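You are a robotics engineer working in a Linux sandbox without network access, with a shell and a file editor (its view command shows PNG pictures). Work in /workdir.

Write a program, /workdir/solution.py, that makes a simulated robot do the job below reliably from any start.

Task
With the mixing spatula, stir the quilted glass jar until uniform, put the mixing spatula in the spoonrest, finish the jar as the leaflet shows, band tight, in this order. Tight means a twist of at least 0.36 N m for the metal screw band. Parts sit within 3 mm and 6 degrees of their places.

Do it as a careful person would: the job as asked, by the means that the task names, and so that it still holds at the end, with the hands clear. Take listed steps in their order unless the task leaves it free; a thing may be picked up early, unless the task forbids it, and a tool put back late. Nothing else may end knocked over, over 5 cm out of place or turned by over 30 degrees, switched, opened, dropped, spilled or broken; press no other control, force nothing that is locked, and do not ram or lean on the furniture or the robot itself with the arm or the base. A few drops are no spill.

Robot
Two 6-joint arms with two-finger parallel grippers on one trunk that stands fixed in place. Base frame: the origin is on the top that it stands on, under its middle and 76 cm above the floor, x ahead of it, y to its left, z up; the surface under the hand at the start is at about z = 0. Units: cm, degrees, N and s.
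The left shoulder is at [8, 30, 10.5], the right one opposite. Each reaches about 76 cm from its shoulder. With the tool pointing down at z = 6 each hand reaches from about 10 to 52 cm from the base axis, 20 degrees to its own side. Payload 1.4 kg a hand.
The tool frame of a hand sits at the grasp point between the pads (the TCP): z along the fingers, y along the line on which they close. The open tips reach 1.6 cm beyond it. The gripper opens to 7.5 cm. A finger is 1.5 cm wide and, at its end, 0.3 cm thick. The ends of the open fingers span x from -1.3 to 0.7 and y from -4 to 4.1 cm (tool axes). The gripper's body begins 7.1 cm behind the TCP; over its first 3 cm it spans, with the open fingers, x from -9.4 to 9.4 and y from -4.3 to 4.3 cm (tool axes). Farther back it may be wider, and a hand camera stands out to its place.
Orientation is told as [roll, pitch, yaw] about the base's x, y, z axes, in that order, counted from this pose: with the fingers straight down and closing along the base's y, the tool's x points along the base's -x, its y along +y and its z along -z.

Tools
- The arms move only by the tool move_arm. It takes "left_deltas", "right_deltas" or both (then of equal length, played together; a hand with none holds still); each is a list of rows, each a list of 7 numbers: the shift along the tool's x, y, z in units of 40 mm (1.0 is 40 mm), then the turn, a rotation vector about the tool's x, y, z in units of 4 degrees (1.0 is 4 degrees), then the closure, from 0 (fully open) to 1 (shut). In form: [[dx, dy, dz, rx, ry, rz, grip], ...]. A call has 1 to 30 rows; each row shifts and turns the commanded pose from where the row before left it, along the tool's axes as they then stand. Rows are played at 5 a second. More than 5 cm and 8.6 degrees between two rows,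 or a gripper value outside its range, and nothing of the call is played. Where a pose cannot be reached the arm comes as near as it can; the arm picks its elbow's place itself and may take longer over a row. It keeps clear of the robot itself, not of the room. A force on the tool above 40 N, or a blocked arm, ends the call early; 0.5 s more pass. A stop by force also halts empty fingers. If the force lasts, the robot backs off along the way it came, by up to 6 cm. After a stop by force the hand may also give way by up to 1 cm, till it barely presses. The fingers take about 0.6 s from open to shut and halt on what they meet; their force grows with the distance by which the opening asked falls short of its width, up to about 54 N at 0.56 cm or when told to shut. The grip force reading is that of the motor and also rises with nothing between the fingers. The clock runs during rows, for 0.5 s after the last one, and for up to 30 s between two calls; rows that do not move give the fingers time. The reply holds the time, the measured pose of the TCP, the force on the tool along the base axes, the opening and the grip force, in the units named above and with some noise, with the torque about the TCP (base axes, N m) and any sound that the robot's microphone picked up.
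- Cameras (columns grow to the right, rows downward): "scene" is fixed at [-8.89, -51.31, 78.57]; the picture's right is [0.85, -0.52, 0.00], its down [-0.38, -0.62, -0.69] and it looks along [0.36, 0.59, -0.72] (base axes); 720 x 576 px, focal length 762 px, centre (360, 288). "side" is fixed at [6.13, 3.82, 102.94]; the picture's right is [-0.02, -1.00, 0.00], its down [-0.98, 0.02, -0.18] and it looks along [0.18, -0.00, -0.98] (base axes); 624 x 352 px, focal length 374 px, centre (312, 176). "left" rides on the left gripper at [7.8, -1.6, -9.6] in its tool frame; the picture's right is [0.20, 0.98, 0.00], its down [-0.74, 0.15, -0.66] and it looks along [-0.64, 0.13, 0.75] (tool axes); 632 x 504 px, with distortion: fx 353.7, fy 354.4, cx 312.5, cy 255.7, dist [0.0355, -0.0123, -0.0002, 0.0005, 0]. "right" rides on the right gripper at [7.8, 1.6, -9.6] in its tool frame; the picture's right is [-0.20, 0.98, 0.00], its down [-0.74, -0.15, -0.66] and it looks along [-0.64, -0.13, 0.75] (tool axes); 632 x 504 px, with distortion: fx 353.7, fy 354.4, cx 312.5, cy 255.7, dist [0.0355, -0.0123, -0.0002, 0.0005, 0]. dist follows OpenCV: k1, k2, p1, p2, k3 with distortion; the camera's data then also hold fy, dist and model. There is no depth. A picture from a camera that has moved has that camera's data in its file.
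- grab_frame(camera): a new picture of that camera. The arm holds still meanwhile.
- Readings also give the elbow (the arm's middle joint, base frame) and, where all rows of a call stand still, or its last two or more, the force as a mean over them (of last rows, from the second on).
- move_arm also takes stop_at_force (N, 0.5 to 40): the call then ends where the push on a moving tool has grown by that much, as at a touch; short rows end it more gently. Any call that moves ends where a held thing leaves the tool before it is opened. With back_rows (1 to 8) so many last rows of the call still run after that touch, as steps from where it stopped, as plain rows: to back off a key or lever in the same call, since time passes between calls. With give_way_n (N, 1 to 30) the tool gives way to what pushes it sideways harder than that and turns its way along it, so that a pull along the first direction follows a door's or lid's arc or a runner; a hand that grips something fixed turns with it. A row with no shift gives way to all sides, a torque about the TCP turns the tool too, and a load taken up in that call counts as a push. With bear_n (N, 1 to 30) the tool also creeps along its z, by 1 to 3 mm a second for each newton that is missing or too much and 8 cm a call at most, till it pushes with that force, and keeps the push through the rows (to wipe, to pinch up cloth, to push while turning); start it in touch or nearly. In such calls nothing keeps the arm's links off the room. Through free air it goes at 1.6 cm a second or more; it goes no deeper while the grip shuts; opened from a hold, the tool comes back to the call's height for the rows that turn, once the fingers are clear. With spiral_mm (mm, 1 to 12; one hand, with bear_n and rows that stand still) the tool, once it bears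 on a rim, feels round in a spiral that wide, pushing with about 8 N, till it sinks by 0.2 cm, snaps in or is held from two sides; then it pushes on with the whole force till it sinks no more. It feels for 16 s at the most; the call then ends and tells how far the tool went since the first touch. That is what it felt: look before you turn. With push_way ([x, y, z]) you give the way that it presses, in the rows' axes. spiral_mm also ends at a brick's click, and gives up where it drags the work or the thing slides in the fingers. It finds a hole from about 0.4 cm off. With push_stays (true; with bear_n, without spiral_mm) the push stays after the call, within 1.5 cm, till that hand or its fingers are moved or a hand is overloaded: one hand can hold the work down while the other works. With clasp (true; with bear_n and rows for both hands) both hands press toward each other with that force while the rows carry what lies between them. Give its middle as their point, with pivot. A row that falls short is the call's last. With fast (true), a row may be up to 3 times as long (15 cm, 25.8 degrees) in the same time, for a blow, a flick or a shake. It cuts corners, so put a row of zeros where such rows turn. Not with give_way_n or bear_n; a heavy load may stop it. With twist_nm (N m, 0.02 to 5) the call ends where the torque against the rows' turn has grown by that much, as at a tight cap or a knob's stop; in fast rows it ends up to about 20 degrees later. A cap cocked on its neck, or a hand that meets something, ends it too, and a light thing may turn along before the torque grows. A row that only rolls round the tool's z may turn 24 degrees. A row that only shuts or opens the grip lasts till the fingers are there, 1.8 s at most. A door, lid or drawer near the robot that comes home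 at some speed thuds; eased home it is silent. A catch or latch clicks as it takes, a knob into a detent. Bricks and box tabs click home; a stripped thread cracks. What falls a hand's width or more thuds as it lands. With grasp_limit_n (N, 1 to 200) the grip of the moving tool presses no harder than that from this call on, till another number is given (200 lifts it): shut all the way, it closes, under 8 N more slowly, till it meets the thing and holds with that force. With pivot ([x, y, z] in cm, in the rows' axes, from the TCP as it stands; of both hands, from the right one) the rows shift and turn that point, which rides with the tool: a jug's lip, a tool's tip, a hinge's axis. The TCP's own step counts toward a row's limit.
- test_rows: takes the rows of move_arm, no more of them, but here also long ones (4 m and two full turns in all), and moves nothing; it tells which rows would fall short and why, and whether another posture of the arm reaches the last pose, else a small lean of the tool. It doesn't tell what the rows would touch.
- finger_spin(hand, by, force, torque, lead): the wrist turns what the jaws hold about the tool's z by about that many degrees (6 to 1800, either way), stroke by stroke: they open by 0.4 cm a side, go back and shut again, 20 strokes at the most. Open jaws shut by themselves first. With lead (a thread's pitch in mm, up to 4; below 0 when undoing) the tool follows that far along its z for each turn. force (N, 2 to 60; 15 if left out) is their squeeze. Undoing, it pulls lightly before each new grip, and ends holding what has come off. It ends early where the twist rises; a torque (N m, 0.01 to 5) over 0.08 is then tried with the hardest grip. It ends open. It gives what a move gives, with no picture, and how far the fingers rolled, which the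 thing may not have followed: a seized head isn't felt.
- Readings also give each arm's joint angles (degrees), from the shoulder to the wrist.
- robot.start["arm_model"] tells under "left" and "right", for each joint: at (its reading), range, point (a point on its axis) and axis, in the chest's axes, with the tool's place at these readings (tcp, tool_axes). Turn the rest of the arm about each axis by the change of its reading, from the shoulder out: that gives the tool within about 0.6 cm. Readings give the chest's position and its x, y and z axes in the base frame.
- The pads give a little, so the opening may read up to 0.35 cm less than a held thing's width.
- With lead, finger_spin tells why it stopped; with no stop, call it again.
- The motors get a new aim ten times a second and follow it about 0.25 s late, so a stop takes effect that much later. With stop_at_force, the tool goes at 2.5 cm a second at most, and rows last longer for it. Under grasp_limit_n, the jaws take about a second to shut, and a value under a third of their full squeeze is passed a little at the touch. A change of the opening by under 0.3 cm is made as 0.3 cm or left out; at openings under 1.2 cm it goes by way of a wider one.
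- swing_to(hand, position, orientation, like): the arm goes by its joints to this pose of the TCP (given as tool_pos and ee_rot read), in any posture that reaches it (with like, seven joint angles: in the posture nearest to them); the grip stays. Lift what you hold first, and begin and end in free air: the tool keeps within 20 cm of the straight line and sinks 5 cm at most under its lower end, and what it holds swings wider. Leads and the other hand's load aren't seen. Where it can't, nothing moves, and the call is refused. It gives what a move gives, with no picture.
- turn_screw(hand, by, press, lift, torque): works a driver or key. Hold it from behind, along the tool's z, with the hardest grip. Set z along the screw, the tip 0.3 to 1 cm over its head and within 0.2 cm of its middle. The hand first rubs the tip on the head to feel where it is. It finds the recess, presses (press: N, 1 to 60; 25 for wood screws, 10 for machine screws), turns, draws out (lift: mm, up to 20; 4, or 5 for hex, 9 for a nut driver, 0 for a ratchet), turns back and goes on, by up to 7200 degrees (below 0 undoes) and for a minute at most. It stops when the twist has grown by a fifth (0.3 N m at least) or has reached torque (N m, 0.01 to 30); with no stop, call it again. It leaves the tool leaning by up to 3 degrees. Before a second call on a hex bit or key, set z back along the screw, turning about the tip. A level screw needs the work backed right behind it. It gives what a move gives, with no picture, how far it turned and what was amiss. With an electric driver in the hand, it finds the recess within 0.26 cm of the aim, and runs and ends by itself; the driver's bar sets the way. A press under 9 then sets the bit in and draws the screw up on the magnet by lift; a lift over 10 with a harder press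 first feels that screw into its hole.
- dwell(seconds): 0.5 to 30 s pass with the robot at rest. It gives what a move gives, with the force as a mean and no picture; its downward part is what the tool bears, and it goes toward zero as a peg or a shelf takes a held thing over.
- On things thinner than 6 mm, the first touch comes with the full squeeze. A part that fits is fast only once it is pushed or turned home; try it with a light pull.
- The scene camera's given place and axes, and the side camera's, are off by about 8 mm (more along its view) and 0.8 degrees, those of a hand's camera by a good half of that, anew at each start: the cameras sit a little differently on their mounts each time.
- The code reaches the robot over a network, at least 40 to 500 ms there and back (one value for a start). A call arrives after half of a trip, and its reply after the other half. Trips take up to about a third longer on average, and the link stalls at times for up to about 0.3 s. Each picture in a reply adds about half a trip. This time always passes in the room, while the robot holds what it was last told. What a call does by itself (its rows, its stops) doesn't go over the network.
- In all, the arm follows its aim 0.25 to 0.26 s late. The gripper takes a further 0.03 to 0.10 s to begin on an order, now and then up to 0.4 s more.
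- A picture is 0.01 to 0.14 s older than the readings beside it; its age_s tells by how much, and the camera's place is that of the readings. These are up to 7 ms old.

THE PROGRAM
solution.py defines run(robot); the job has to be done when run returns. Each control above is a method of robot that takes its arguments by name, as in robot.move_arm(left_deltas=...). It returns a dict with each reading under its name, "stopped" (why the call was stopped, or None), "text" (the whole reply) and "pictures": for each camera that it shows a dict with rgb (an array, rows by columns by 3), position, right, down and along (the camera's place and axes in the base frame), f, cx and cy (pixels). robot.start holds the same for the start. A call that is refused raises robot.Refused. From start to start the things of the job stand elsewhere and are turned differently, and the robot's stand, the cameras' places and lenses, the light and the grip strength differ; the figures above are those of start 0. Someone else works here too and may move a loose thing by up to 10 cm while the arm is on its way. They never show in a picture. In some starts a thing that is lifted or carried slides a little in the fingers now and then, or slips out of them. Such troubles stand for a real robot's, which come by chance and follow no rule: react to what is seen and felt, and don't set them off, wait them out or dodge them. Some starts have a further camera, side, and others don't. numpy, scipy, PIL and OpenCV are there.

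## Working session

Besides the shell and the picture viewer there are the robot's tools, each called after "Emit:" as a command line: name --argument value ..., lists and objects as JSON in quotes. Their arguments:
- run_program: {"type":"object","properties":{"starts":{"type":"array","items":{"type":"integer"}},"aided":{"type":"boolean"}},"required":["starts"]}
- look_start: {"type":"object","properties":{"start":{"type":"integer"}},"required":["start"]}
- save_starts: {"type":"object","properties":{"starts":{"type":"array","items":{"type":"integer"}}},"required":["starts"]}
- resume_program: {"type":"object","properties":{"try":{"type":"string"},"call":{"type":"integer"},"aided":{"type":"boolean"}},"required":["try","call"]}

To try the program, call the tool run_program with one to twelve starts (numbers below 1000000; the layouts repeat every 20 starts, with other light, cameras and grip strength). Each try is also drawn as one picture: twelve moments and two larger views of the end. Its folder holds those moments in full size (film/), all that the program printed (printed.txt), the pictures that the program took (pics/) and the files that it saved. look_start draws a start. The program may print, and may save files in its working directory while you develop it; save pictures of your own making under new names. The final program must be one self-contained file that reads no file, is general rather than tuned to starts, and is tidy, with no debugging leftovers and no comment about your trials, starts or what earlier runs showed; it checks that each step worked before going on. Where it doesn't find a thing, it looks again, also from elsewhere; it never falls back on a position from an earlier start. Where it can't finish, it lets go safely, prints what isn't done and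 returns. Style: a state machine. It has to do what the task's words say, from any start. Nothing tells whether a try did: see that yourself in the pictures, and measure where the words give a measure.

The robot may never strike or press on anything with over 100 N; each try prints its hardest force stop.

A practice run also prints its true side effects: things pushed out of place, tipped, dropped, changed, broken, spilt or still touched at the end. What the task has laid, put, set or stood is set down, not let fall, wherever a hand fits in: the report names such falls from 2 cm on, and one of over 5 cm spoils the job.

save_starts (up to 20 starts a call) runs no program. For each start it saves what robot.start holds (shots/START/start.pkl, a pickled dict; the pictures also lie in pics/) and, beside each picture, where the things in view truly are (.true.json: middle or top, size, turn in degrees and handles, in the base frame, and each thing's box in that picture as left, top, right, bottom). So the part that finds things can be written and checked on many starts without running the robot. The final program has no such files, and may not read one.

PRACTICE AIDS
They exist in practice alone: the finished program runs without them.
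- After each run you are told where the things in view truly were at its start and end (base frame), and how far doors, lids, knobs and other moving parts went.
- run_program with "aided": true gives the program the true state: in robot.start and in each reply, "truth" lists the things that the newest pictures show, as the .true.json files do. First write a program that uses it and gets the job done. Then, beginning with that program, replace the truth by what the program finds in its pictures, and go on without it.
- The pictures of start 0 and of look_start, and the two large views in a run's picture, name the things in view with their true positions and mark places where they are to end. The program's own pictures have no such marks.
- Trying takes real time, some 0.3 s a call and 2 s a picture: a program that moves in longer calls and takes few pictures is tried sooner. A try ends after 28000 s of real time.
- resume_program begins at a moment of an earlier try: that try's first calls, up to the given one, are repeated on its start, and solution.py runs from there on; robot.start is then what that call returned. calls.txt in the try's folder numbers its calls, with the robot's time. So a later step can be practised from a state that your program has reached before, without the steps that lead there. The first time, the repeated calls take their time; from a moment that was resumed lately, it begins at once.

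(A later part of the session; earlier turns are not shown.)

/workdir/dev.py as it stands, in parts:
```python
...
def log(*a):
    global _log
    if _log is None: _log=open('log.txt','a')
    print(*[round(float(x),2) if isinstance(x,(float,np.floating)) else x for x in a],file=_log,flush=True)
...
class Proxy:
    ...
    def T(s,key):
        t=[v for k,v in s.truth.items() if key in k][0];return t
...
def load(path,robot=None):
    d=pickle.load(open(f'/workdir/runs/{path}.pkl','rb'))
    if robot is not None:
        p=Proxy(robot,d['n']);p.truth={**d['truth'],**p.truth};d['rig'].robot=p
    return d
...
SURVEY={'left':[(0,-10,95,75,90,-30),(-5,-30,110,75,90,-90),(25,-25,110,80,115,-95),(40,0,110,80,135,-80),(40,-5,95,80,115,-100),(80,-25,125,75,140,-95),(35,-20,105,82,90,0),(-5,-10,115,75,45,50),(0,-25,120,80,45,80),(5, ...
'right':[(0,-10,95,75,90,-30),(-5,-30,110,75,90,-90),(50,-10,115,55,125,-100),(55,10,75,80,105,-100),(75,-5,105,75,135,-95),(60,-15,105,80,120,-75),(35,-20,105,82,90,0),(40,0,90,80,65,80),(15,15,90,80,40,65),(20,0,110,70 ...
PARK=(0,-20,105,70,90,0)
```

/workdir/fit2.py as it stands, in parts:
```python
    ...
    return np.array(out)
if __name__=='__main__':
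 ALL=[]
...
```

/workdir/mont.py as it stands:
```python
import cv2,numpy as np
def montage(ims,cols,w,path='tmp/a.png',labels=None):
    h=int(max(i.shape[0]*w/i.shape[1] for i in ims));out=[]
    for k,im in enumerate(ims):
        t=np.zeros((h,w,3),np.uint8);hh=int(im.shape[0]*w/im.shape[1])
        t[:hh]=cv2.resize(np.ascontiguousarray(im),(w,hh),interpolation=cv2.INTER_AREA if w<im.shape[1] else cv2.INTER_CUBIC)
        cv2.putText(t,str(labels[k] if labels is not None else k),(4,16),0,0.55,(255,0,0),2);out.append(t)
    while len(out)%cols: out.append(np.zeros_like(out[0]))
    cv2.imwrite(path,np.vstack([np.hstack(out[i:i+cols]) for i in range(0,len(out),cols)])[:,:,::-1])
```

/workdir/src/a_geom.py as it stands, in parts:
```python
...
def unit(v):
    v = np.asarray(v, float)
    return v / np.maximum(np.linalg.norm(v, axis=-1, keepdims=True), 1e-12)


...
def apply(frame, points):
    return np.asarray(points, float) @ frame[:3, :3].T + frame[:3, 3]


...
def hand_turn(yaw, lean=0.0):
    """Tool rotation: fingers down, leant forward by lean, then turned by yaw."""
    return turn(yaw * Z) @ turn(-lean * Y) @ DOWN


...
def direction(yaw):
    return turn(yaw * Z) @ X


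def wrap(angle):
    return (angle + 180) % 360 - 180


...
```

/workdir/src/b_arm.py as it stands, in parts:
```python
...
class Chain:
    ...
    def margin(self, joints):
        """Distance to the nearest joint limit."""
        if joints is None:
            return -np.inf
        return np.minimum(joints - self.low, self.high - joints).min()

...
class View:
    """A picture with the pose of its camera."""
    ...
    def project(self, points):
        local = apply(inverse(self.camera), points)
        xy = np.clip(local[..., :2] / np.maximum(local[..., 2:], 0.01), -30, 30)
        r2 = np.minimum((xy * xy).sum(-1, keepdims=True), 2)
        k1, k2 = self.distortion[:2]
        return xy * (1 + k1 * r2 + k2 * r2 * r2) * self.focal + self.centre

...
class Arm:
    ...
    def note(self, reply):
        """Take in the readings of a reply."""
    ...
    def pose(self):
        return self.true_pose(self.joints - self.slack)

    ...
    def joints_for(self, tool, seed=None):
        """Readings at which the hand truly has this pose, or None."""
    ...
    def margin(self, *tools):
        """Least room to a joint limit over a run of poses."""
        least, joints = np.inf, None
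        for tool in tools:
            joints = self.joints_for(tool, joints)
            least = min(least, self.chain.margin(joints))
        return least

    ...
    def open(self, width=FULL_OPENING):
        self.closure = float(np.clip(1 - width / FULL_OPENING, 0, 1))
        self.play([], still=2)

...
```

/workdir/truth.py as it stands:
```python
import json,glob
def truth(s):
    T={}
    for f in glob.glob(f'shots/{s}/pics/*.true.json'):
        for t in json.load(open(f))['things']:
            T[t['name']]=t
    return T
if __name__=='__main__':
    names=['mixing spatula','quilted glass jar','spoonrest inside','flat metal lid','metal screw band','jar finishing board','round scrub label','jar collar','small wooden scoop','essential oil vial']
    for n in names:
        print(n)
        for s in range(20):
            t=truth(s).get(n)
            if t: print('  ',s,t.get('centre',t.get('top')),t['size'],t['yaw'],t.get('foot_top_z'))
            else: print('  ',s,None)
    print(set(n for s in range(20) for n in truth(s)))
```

Emit:
run_program --starts '[8,0,13]' --aided true

```text
start 8: the program ran to its end; ended at 338 s after 216 calls; force stops 0; side effects: none; picture: runs/006_start8/film.png
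truly, at the start (base frame, cm): mixing spatula middle [24.7, -13.4, 0.3], turned -8.0 degrees; quilted glass jar middle [31.1, 5.1, 5.1], turned -90.0 degrees; spoonrest inside top [42.0, -7.5, 0.4], turned -90.0 degrees; flat metal lid middle [26.0, 14.8, 2.1], turned -86.0 degrees; round scrub label middle [42.6, 30.9, 3.9], turned -88.0 degrees; jar collar middle [41.9, 12.6, 1.7], turned -88.0 degrees; small wooden scoop middle [46.0, 24.6, 4.5], turned -88.0 degrees; essential oil vial middle [46.1, 19.1, 3.6], turned -88.0 degrees; metal screw band middle [28.5, 24.9, 0.8], turned -60.0 degrees; jar finishing board middle [42.5, 20.0, 2.0], turned -88.0 degrees; lid middle [33.5, 41.5, 7.5], turned -80.0 degrees; vanilla cap middle [26.0, 34.5, 9.8], turned -78.0 degrees; medium measuring spoon middle [30.9, -25.0, 0.6], turned 7.0 degrees; small measuring spoon middle [29.1, -29.9, 0.5], turned -2.0 degrees; lavender oil bottle middle [33.5, 41.5, 4.0], turned -80.0 degrees; vanilla extract bottle middle [26.0, 34.5, 5.1], turned -78.0 degrees
truly, at the end (base frame, cm): mixing spatula middle [24.7, -13.4, 0.3], turned -8.0 degrees; quilted glass jar middle [32.2, 5.4, 5.1], turned -93.0 degrees; spoonrest inside top [42.0, -7.5, 0.4], turned -90.0 degrees; flat metal lid middle [26.0, 14.8, 2.1], turned -86.0 degrees; round scrub label middle [42.6, 30.9, 3.9], turned -88.0 degrees; jar collar middle [41.9, 12.6, 1.7], turned -88.0 degrees; small wooden scoop middle [46.0, 24.6, 4.5], turned -88.0 degrees; essential oil vial middle [46.1, 19.1, 3.6], turned -88.0 degrees; metal screw band middle [28.5, 24.9, 0.8], turned -60.0 degrees; vanilla cap middle [26.0, 34.5, 9.8], turned -78.0 degrees; vanilla extract bottle middle [26.0, 34.5, 5.1], turned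 -78.0 degrees; lid middle [33.5, 41.5, 7.5], turned -80.0 degrees; small measuring spoon middle [29.1, -29.9, 0.5], turned -2.0 degrees; medium measuring spoon middle [30.9, -25.0, 0.6], turned 7.0 degrees; lavender oil bottle middle [33.5, 41.5, 4.0], turned -80.0 degrees; lid middle [30.0, 48.5, 7.5], turned -105.0 degrees
saved cal call 62

start 0: the program ran to its end; ended at 281 s after 215 calls; force stops 0; side effects: none; picture: runs/006_start0/film.png
truly, at the start (base frame, cm): mixing spatula middle [16.3, -14.1, 0.3], turned -16.0 degrees; quilted glass jar middle [31.1, 5.1, 5.1], turned -90.0 degrees; spoonrest inside top [42.0, -7.5, 0.4], turned -90.0 degrees; flat metal lid middle [21.0, 13.7, 2.1], turned -93.0 degrees; round scrub label middle [43.4, 30.4, 3.9], turned -90.0 degrees; jar collar middle [42.2, 12.1, 1.7], turned -90.0 degrees; small wooden scoop middle [46.6, 24.0, 4.5], turned -90.0 degrees; essential oil vial middle [46.6, 18.5, 3.6], turned -90.0 degrees; metal screw band middle [28.5, 24.9, 0.8], turned -60.0 degrees; jar finishing board middle [43.0, 19.5, 2.0], turned -90.0 degrees; lid middle [33.5, 41.5, 7.5], turned -80.0 degrees; vanilla cap middle [26.0, 34.5, 9.8], turned -78.0 degrees; medium measuring spoon middle [30.9, -25.0, 0.6], turned 7.0 degrees; small measuring spoon middle [29.1, -29.9, 0.5], turned -2.0 degrees; lavender oil bottle middle [33.5, 41.5, 4.0], turned -80.0 degrees; vanilla extract bottle middle [26.0, 34.5, 5.1], turned -78.0 degrees
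truly, at the end (base frame, cm): mixing spatula middle [16.3, -14.1, 0.3], turned -16.0 degrees; quilted glass jar middle [31.2, 5.1, 5.1], turned -90.0 degrees; spoonrest inside top [42.0, -7.5, 0.4], turned -90.0 degrees; flat metal lid middle [21.0, 13.7, 2.1], turned -93.0 degrees; round scrub label middle [43.4, 30.4, 3.9], turned -90.0 degrees; jar collar middle [42.2, 12.1, 1.7], turned -90.0 degrees; small wooden scoop middle [46.6, 24.0, 4.5], turned -90.0 degrees; essential oil vial middle [46.6, 18.5, 3.6], turned -90.0 degrees; metal screw band middle [28.5, 24.9, 0.8], turned -60.0 degrees; vanilla cap middle [26.0, 34.5, 9.8], turned -78.0 degrees; vanilla extract bottle middle [26.0, 34.5, 5.1], turned -78.0 degrees; lid middle [33.5, 41.5, 7.5], turned -80.0 degrees; small measuring spoon middle [29.1, -29.9, 0.5], turned -2.0 degrees; lavender oil bottle middle [33.5, 41.5, 4.0], turned -80.0 degrees; medium measuring spoon middle [30.9, -25.0, 0.6], turned 7.0 degrees; lid middle [30.0, 48.5, 7.5], turned -105.0 degrees
saved cal call 62

start 13: the program crashed; ended at 190 s after 130 calls; force stops 0; side effects: none; picture: runs/006_start13/film.png
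truly, at the start (base frame, cm): mixing spatula middle [25.8, -16.3, 0.3], turned 2.0 degrees; quilted glass jar middle [31.1, 5.1, 5.1], turned -90.0 degrees; spoonrest inside top [42.0, -7.5, 0.4], turned -90.0 degrees; flat metal lid middle [25.6, 14.4, 2.1], turned -93.0 degrees; round scrub label middle [43.4, 30.4, 3.9], turned -90.0 degrees; jar collar middle [42.2, 12.1, 1.7], turned -90.0 degrees; small wooden scoop middle [46.6, 24.0, 4.5], turned -90.0 degrees; essential oil vial middle [46.6, 18.5, 3.6], turned -90.0 degrees; metal screw band middle [28.5, 24.9, 0.8], turned -60.0 degrees; jar finishing board middle [43.0, 19.5, 2.0], turned -90.0 degrees; lid middle [33.5, 41.5, 7.5], turned -80.0 degrees; vanilla cap middle [26.0, 34.5, 9.8], turned -78.0 degrees; medium measuring spoon middle [30.9, -25.0, 0.6], turned 7.0 degrees; lavender oil bottle middle [33.5, 41.5, 4.0], turned -80.0 degrees; small measuring spoon middle [29.1, -29.9, 0.5], turned -2.0 degrees; vanilla extract bottle middle [26.0, 34.5, 5.1], turned -78.0 degrees
truly, at the end (base frame, cm): mixing spatula middle [25.8, -16.3, 0.3], turned 2.0 degrees; quilted glass jar middle [31.1, 5.1, 5.1], turned -90.0 degrees; spoonrest inside top [42.0, -7.5, 0.4], turned -90.0 degrees; flat metal lid middle [25.6, 14.4, 2.1], turned -93.0 degrees; round scrub label middle [43.4, 30.4, 3.9], turned -90.0 degrees; jar collar middle [42.2, 12.1, 1.7], turned -90.0 degrees; small wooden scoop middle [46.6, 24.0, 4.5], turned -90.0 degrees; essential oil vial middle [46.6, 18.5, 3.6], turned -90.0 degrees; metal screw band middle [28.5, 24.9, 0.8], turned -60.0 degrees; large measuring spoon middle [31.5, -4.2, 0.9], turned 20.0 degrees; wooden lid rest middle [25.6, 14.4, 1.0], turned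 -93.0 degrees; small measuring spoon middle [29.1, -29.9, 0.5], turned -2.0 degrees; medium measuring spoon middle [30.9, -25.0, 0.6], turned 7.0 degrees; kitchen scale middle [27.5, -47.5, 0.9], turned -90.0 degrees; spoonrest middle [42.0, -7.5, 0.6], turned -90.0 degrees; ramekin middle [51.5, -23.0, 2.3], turned -90.0 degrees
saved cal call 62
Traceback (most recent call last):
  File "solution.py", line 26, in run
    arm.move(pose([17,0,16],hand_turn(yaw)));arm.swing(PARK)
    ~~~~~~~~^^^^^^^^^^^^^^^^^^^^^^^^^^^^^^^^
  File "/workdir/src/b_arm.py", line 239, in move
    self.follow(path, still)
    ~~~~~~~~~~~^^^^^^^^^^^^^
  File "/workdir/src/b_arm.py", line 227, in follow
    raise StepFailed(f"the {self.side} hand cannot reach {tool[:3, 3].round(1)}")
core.StepFailed: the left hand cannot reach [17.  0. 16.]
```

```bash
cd /workdir && cat runs/006_start{8,0,13}/log.txt | sed 's/  */ /g'
```

```text
3012 [ 0.73 0.03 -0.06 0.26 0.67 -0.25] [ 0.03 -0.25 0.08]
2195 [ 0.01 -0.12 0.32 1.42 1.65 2.81] [-0.09 0.13 0.63]
[-0.57 -0.38 -0.23 -0.19 0.47 0.08 -0.18 -0.34 -0.08 0.17 -0.91 -0.23]
saved cal call 62
[0.05 0.05 0.11 0.08 0.1 0.09 0.12] 0.22
[0.11 0.12 0.11 0.09 0.11 0.1 0.11] 0.24
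[0.21 0.09 0.11 0.07 0.06 0.19 0.14] 0.21
[0.17 0.2 0.22 0.11 0.09 0.09 0.04] 0.31
[0.16 0.07 0.13 0.05 0.14 0.2 0.02] 0.15
[0.04 0.16 0.04 0.03 0.03 0.03 0.03] 0.26
[0.17 0.13 0.11 0.13 0.08 0.07 0.06] 0.2
[0.13 0.19 0.11 0.16 0.23 0.11 0.15] 0.25
left 7.5 0 [18.13 0.04 1.55] [ 1.35 -0.51 6.4 ]
left 0 0 [18.14 0.08 1.54] [ 0.12 -0.26 6.88]
left 0 -15 [18.21 0.06 1.69] [ 1.19 -2.22 6.91]
left 0 20 [17.98 0.09 1.63] [-0.37 1.35 9.59]
left 0 40 [18.02 0.1 1.56] [-3.18 5.36 11.8 ]
[0.09 0.08 0.13 0.09 0.13 0.1 0.24] 0.32
[0.08 0.05 0.06 0.05 0.04 0.04 0.04] 0.19
[0.15 0.12 0.06 0.07 0.09 0.14 0.13] 0.25
[0.07 0.06 0.1 0.14 0.05 0.06 0.07] 0.21
[0.1 0.11 0.12 0.09 0.09 0.08 0.06] 0.26
[0.15 0.12 0.16 0.11 0.1 0.11 0.04] 0.37
[0.08 0.12 0.15 0.1 0.05 0.14 0.09] 0.16
[0.14 0.11 0.06 0.07 0.07 0.22 0.19] 0.34
right 7.5 0 [18.75 1.13 3.73] [-6.47 -1.63 15.86]
right 0 0 [17.95 -0.02 1.71] [0.78 1.14 8.38]
right 0 -15 [17.99 -0.01 1.86] [0.97 1.89 7.06]
right 0 20 [17.86 -0.07 1.82] [-0.52 -1.9 10.74]
right 0 40 [17.96 -0.19 1.72] [-4.59 -7.14 14.54]
3647 [ 0.39 0.67 -0.2 0.4 2.32 -0.12] [0.2 0.19 1.38]
1858 [ 1.18 0.53 -0.37 -0.64 1.92 -1.55] [-0.07 -0.41 -0.37]
[-0.97 1.69 0.03 -1.68 0.07 0.53 -0.16 0.91 -0. 0.18 0.71 0.04]
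saved cal call 62
[0.07 0.17 0.21 0.08 0.09 0.09 0.11] 0.18
[0.33 0.35 0.09 0.11 0.09 0.2 0.05] 0.13
[0.15 0.03 0.03 0.03 0.03 0.03 0.03] 0.22
[0.2 0.05 0.07 0.07 0.1 0.15 0.18] 0.24
[0.27 0.08 0.07 0.19 0.12 0.1 0.15] 0.21
[0.24 0.22 0.11 0.1 0.07 0.07 0.08] 0.14
[0.12 0.18 0.09 0.2 0.13 0.14 0.22] 0.58
[0.13 0.19 0.3 0.16 0.21 0.19 0.21] 0.35
left 7.5 0 [18.08 -0.09 1.48] [ 1.41 -1.13 6.5 ]
left 0 0 [18.11 -0.07 1.43] [-0.08 -0.75 6.27]
left 0 -15 [18.16 -0.11 1.53] [ 1.14 -2.22 6.46]
left 0 20 [17.96 -0. 1.57] [-0.24 0.96 8.13]
left 0 40 [18.02 0.01 1.5 ] [-2.5 3.99 9.23]
[0.17 0.18 0.09 0.1 0.11 0.1 0.03] 0.15
[0.13 0.13 0.06 0.11 0.07 0.09 0.05] 0.12
[0.06 0.05 0.07 0.08 0.08 0.06 0.08] 0.22
[0.12 0.19 0.09 0.04 0.08 0.07 0.17] 0.21
[0.22 0.18 0.14 0.14 0.07 0.1 0.14] 0.27
[0.19 0.13 0.06 0.06 0.07 0.06 0.08] 0.15
[0.21 0.23 0.23 0.08 0.14 0.12 0.12] 0.32
[0.13 0.17 0.12 0.17 0.29 0.29 0.09] 0.2
right 7.5 0 [17.87 -0.16 1.29] [-0.16 0.14 3.28]
right 0 0 [18.06 -0.09 1.28] [0.43 0.75 5.63]
right 0 -15 [18.07 -0.17 1.41] [0.44 0.54 5.5 ]
right 0 20 [17.93 -0.12 1.43] [-0.28 -1.51 8.19]
right 0 40 [18.1 -0.15 1.33] [-3.01 -4.58 10.52]
2929 [ 1.89 0.36 -0.7 -1.9 -0.36 0.15] [0.03 0.1 0.03]
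1315 [-2.98 0.56 0.71 2.63 -1.7 -0.08] [-0.07 -0.23 -0.23]
[-1.82 -0.92 -0.72 -0.34 0.55 0.14 -0.91 -0.16 -0.25 0.86 -0.76 -0.39]
saved cal call 62
[0.57 0.14 0.44 0.2 0.26 0.1 0.05] 0.08
[0.09 0.25 0.15 0.13 0.11 0.18 0.13] 0.19
[0.08 0.03 0.03 0.03 0.03 0.03 0.03] 0.16
[0.21 0.07 0.04 0.07 0.16 0.04 0.07] 0.19
[0.2 0.11 0.04 0.04 0.04 0.04 0.04] 0.1
[0.2 0.16 0.13 0.07 0.07 0.15 0.08] 0.26
[0.09 0.18 0.14 0.1 0.23 0.13 0.08] 0.23
[0.18 0.3 0.32 0.09 0.1 0.17 0.03] 0.23
left 7.5 0 [18.1 -0.18 1.54] [ 0.93 -0.59 6.3 ]
left 0 0 [18.19 -0.12 1.54] [ 0.32 -0.91 7.1 ]
left 0 -15 [18.19 -0.05 1.7 ] [ 0.95 -1.57 6.05]
left 0 20 [18.05 -0.09 1.64] [-0.77 1.52 10.1 ]
left 0 40 [18.16 -0.03 1.53] [-3.11 4.85 11.06]
```

```bash
cd /workdir
cat > meas.py <<'E'
from dev import *
def closeups():
    rig=load('006_start8/cal')['rig'];out=[]
    for d in pickle.load(open('/workdir/runs/004_start8/data.pkl','rb'))['data']:
        arm=getattr(rig,d['side']);arm.note(d['r']);v=View(d['pic'],arm.pose@arm.mount);v.tool=arm.pose;v.opening=arm.opening;out.append(v)
    return out
def plane(v,o,a,b,ra,rb,ppc,grid=1):
    A,B=np.meshgrid(np.arange(ra[0],ra[1],1/ppc),np.arange(rb[1],rb[0],-1/ppc))
    uv=v.project(np.array(o)+A[...,None]*a+B[...,None]*b).astype(np.float32)
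    im=cv2.remap(v.rgb,uv[...,0],uv[...,1],cv2.INTER_CUBIC)
    if grid:
      for x in np.arange(np.ceil(ra[0]),ra[1],grid):
        for y in np.arange(np.ceil(rb[0]),rb[1],grid): cv2.circle(im,(int(round((x-ra[0])*ppc)),int(round((rb[1]-y)*ppc))),1,(255,0,0),-1)
        cv2.putText(im,'%g'%x,(int((x-ra[0])*ppc)-5,im.shape[0]-4),0,.35,(255,255,0),1)
      for y in np.arange(np.ceil(rb[0]),rb[1],grid): cv2.putText(im,'%g'%y,(2,int((rb[1]-y)*ppc)+4),0,.35,(255,255,0),1)
    return im
def upright(v,xy,r,rb,ppc):
    o=np.r_[xy,0];a=unit(np.cross(o-v.camera[:3,3],Z));return plane(v,o,a,Z,(-r,r),rb,ppc)
def row(ims,path='tmp/a.png'):
    def h(ims):
        H=max(i.shape[0] for i in ims);return np.hstack([np.pad(i,((0,H-i.shape[0]+4),(0,4),(0,0))) for i in ims])
    rows=[h(r) for r in (ims if isinstance(ims[0],list) else [ims])];W=max(r.shape[1] for r in rows)
    cv2.imwrite('/workdir/'+path,np.vstack([np.pad(r,((0,0),(0,W-r.shape[1]),(0,0))) for r in rows])[:,:,::-1])
if __name__=='__main__':
    V=closeups();v=V[0];T=v.tool;g=lambda im:np.uint8(255*(im/255)**.55)
    w=V[15];rig=load('006_start8/cal')['rig'];rig.left.note(pickle.load(open('/workdir/runs/004_start8/data.pkl','rb'))['data'][15]['r']);L=rig.left.pose
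    row([[g(plane(v,apply(T,[0,3.75,0]),T[:3,0],T[:3,2],(-7,4),(-7,3),45)),g(plane(w,apply(L,[0,-3.75,0]),L[:3,0],L[:3,2],(-13,4),(-16,3),24)),
        plane(V[19],[42.6,30.9,3.93],X,Y,(-3.5,6),(-4,4),55)],
        [plane(V[21],[41.9,12.6,2.4],X,Y,(-5,5),(-6.5,6.5),45),upright(V[20],[46,24.6],2,(0,9),65),upright(V[18],[46.1,19.1],2,(0,9),65),upright(V[15],[31.1,5.1],5,(-1,12),45)]])
E
python3 meas.py
```

```text
(no output)
```

View /workdir/tmp/a.png

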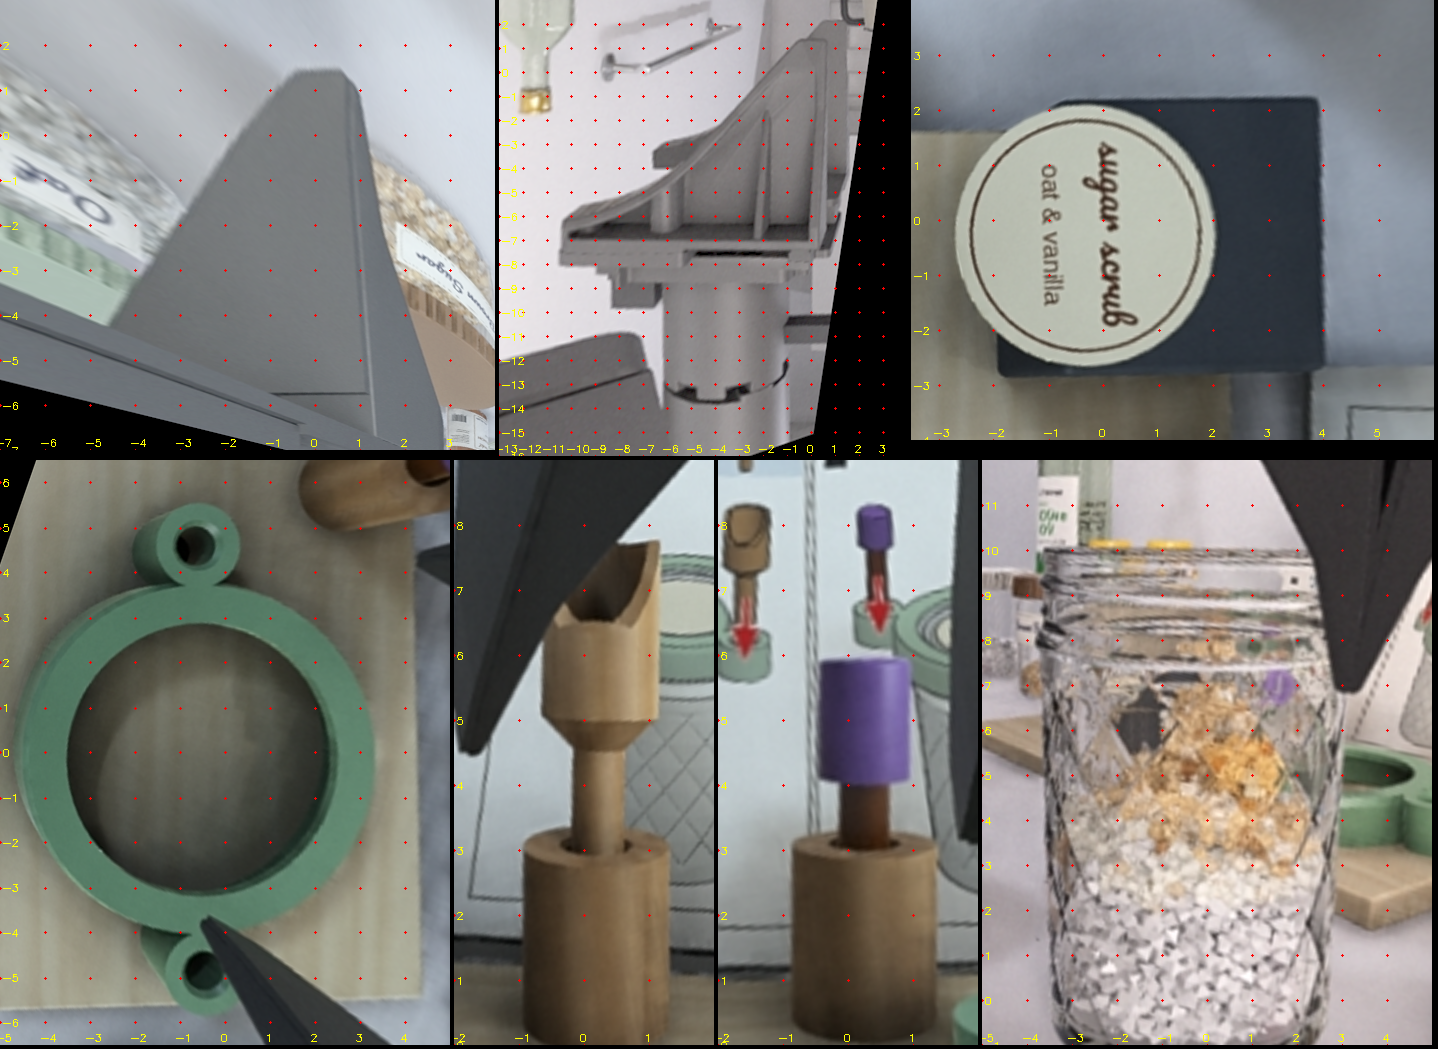

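```bash
cd /workdir
cat > t.py <<'E'
from dev import *
from truth import truth
rig=load('006_start8/cal')['rig'];L,R=rig.left,rig.right;L.offsets*=0;R.offsets*=0
print('pick')
for s in (14,12,0,17,3,6):
    t=truth(s)['mixing spatula'];p=np.r_[t['centre'][:2],0.1]-6*direction(t['yaw'])
    o=[]
    for lean in(0,25,38):
        Rm=hand_turn(t['yaw'],lean);q=R.joints_for(pose(p-Rm@[0,0,1.4],Rm));o+=[None if q is None else q.round().astype(int)]
    print(s,p,*o)
print('stir')
for lam in(25,38):
  for yaw in range(-180,180,15):
    o=[]
    for z in(15,26):
        q=R.joints_for(pose([31,5,z],hand_turn(yaw,lam-90)),np.array([50,20,80,60,90+45*np.sign(wrap(yaw-50))*-1,np.clip(wrap(yaw-50),-100,100)*-1]));o+=[R.chain.margin(q),None if q is None else q.round().astype(int)]
    if o[0]>-10: print(lam,yaw,*o)
E
python3 t.py
```

```text
pick
14 [  8.64 -17.35   0.1 ] [ 65 -21 147  54  90  43] [ 94 -38 155  55 114  70] [114 -35 156  60 128  93]
12 [  9.93 -16.15   0.1 ] [ 61 -18 145  53  90  49] [ 88 -32 152  53 114  75] [106 -28 153  57 128  95]
0 [ 10.53 -12.45   0.1 ] [ 62 -14 142  51  90  78] [ 87 -12 141  57 114 104] [ 98  -4 138  64 124 120]
17 [ 12.4 -19.3   0.1] [ 45 -23 148  55  90  45] [ 75 -38 155  57 114  74] [ 97 -33 156  62 128  98]
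3 [ 22.2 -18.3   0.1] [ 30  -2 132  49  90  29] [ 43 -24 149  35 106  39] [ 53 -33 157  30 119  46]
6 [ 21.06 -13.76   0.1 ] [ 37  -2 132  49  90  62] [ 56  -9 138  47 115  81] [ 67  -6 139  49 128  93]
stir
25 -180 -0.6422251946958824 [  77   17  112   24  152 -119] -0.6422070003603011 [  77   12   93   49  152 -119]
25 -75 -8.534690095608354 [ 32  14 117  15  30 127] -8.534680539090203 [ 32   8  99  40  30 127]
25 -60 22.736270421840192 [31 29 93 55 25 93] 9.41119988973908 [31 26 72 79 25 93]
25 -45 -6.8549853895612785 [32 48 63 95 28 61] -38.151041413592424 [ 32  55  24 126  28  61]
25 165 22.215069899520543 [ 78  34  86  66 155 -84] -1.927654645857288 [ 78  32  63  90 155 -84]
38 -180 4.8856964057599015 [  75   17  103   42  140 -113] 4.885725102500658 [  75   15   79   67  140 -113]
38 -75 -1.392815299901926 [ 34  13 107  36  42 119] -1.3927877585219761 [ 34  11  85  61  42 119]
38 -60 23.28006577156053 [33 27 88 61 38 95] 1.09884491031535 [33 27 61 87 38 95]
38 -45 -0.7655631616715652 [33 42 63 89 39 71] -inf None
38 150 -8.07545240303007 [ 75  47  55  96 140 -66] -inf None
38 165 19.599108030180204 [ 76  31  82  68 142 -88] -6.865130914493022 [ 76  33  53  95 142 -88]
```

```bash
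cd /workdir; ls; cat dev.py; cat solution.py
```

```text
__pycache__
design.py
dev.py
fit2.py
fitkin.py
kin.py
lab.py
meas.py
mont.py
pics
runs
sfm.py
shots
solution.py
src
start0
t.py
t_calib.py
tips.py
tmp
truth.py
"""dev harness: loads src/*.py into module 'core'"""
import sys,types,glob,pickle,os,time,traceback
sys.path.insert(0,'/workdir')
core=types.ModuleType('core');sys.modules['core']=core
for f in sorted(glob.glob('/workdir/src/*.py')): exec(compile(open(f).read(),f,'exec'),core.__dict__)
from core import *
from mont import montage
np.set_printoptions(precision=2,suppress=True,linewidth=220)
_log=None
def log(*a):
    global _log
    if _log is None: _log=open('log.txt','a')
    print(*[round(float(x),2) if isinstance(x,(float,np.floating)) else x for x in a],file=_log,flush=True)
core.log=log
STD=('stopped','text','t','truth','pictures','chest position','chest axes','taken')
class Proxy:
    def __init__(s,robot,n=0): s.r=robot;s.n=n;s.start=robot.start;s.Refused=robot.Refused;s.truth={};s.take(robot.start);s.t=0;s.hook=None
    def take(s,rep):
        for t in rep.get('truth') or []: s.truth[t['name']]=t
    def __getattr__(s,name):
        if name.startswith('__'): raise AttributeError(name)
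        def f(**kw):
            s.n+=1
            try: rep=getattr(s.r,name)(**kw)
            except s.Refused as e: log('#',s.n,name,'REFUSED',e);raise
            s.take(rep);s.t=rep.get('t',s.t);s.last=rep
            ex={k:v for k,v in rep.items() if k not in STD and not k.startswith(('left_','right_')) and 'joints allow' not in k}
            if ex or rep['stopped']: log('#',s.n,name,rep['stopped'] or '',ex)
            if s.hook: s.hook(name,kw,rep)
            return rep
        return f
    def T(s,key):
        t=[v for k,v in s.truth.items() if key in k][0];return t
    def say(s,*keys): return ' | '.join(f"{k} {s.T(k).get('centre')} y{s.T(k)['yaw']} t{s.T(k).get('tilt')}" for k in keys)
def save(name,rig,**extra):
    r=rig.robot;rig.robot=None
    pickle.dump(dict(rig=rig,n=r.n,truth=r.truth,**extra),open(name+'.pkl','wb'));rig.robot=r
    log('saved',name,'call',r.n);print('saved',name,'call',r.n)
def load(path,robot=None):
    d=pickle.load(open(f'/workdir/runs/{path}.pkl','rb'))
    if robot is not None:
        p=Proxy(robot,d['n']);p.truth={**d['truth'],**p.truth};d['rig'].robot=p
    return d
def fixed(robot,cam='scene'):
    p=robot.grab_frame(camera=cam)['pictures'][cam];return View(p,stated_camera(p))
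SURVEY={'left':[(0,-10,95,75,90,-30),(-5,-30,110,75,90,-90),(25,-25,110,80,115,-95),(40,0,110,80,135,-80),(40,-5,95,80,115,-100),(80,-25,125,75,140,-95),(35,-20,105,82,90,0),(-5,-10,115,75,45,50),(0,-25,120,80,45,80),(5,-20,100,75,65,60),(10,10,85,80,65,90),(25,-15,120,30,70,100),(45,-5,90,80,75,85),(40,-15,95,75,95,95)],
'right':[(0,-10,95,75,90,-30),(-5,-30,110,75,90,-90),(50,-10,115,55,125,-100),(55,10,75,80,105,-100),(75,-5,105,75,135,-95),(60,-15,105,80,120,-75),(35,-20,105,82,90,0),(40,0,90,80,65,80),(15,15,90,80,40,65),(20,0,110,70,45,90),(-5,-15,115,70,40,85),(10,-20,125,35,40,75),(25,-25,120,65,50,85),(5,-30,110,80,60,70)]}
PARK=(0,-20,105,70,90,0)
import sys; sys.path.insert(0,'/workdir')
from dev import *
def run(robot):
    robot=Proxy(robot);rig=Rig(robot);V={}
    for arm in (rig.left,rig.right):
        arm.anchor();V[arm]=[]
        arm.swing((0,15,70,80,90,0))
        for q in SURVEY[arm.side]:
            arm.swing(q,still=2);V[arm].append(arm.look())
        arm.swing(PARK)
    tm=calibrate([rig.left,rig.right],V)
    for arm in V: log(arm.support,arm.offsets,(inverse(arm.stated_mount)@arm.mount)[:3,3])
    log(tm)
    save('cal',rig,views=V[rig.left]+V[rig.right])
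    rng=np.random.default_rng(0)
    for arm,yaw in((rig.left,-50),(rig.right,50)):
        arm.swing(arm.joints_for(pose([17,0,16],hand_turn(yaw))))
        for k in range(8):
            arm.move(pose(np.array([17,0,6])+rng.uniform(-1.5,1.5,3),hand_turn(yaw+rng.uniform(-8,8),rng.uniform(0,10))),speed=5)
            e=[gap(arm.pose,arm.target)[0]]
            for i in range(6): arm.settle(0.04,tries=1);e.append(gap(arm.pose,arm.target)[0])
            log(np.array(e),gap(arm.pose,arm.target)[1])
        for op,lean in((7.5,0),(0,0),(0,-15),(0,20),(0,40)):
            arm.open(op);arm.move(pose([18,0,2.6],hand_turn(yaw,lean)));arm.shift([0,0,-1.7],speed=1.5,still=3)
            log(arm.side,op,lean,arm.pose[:3,3],arm.force);arm.shift([0,0,3])
        arm.move(pose([17,0,16],hand_turn(yaw)));arm.swing(PARK)
```

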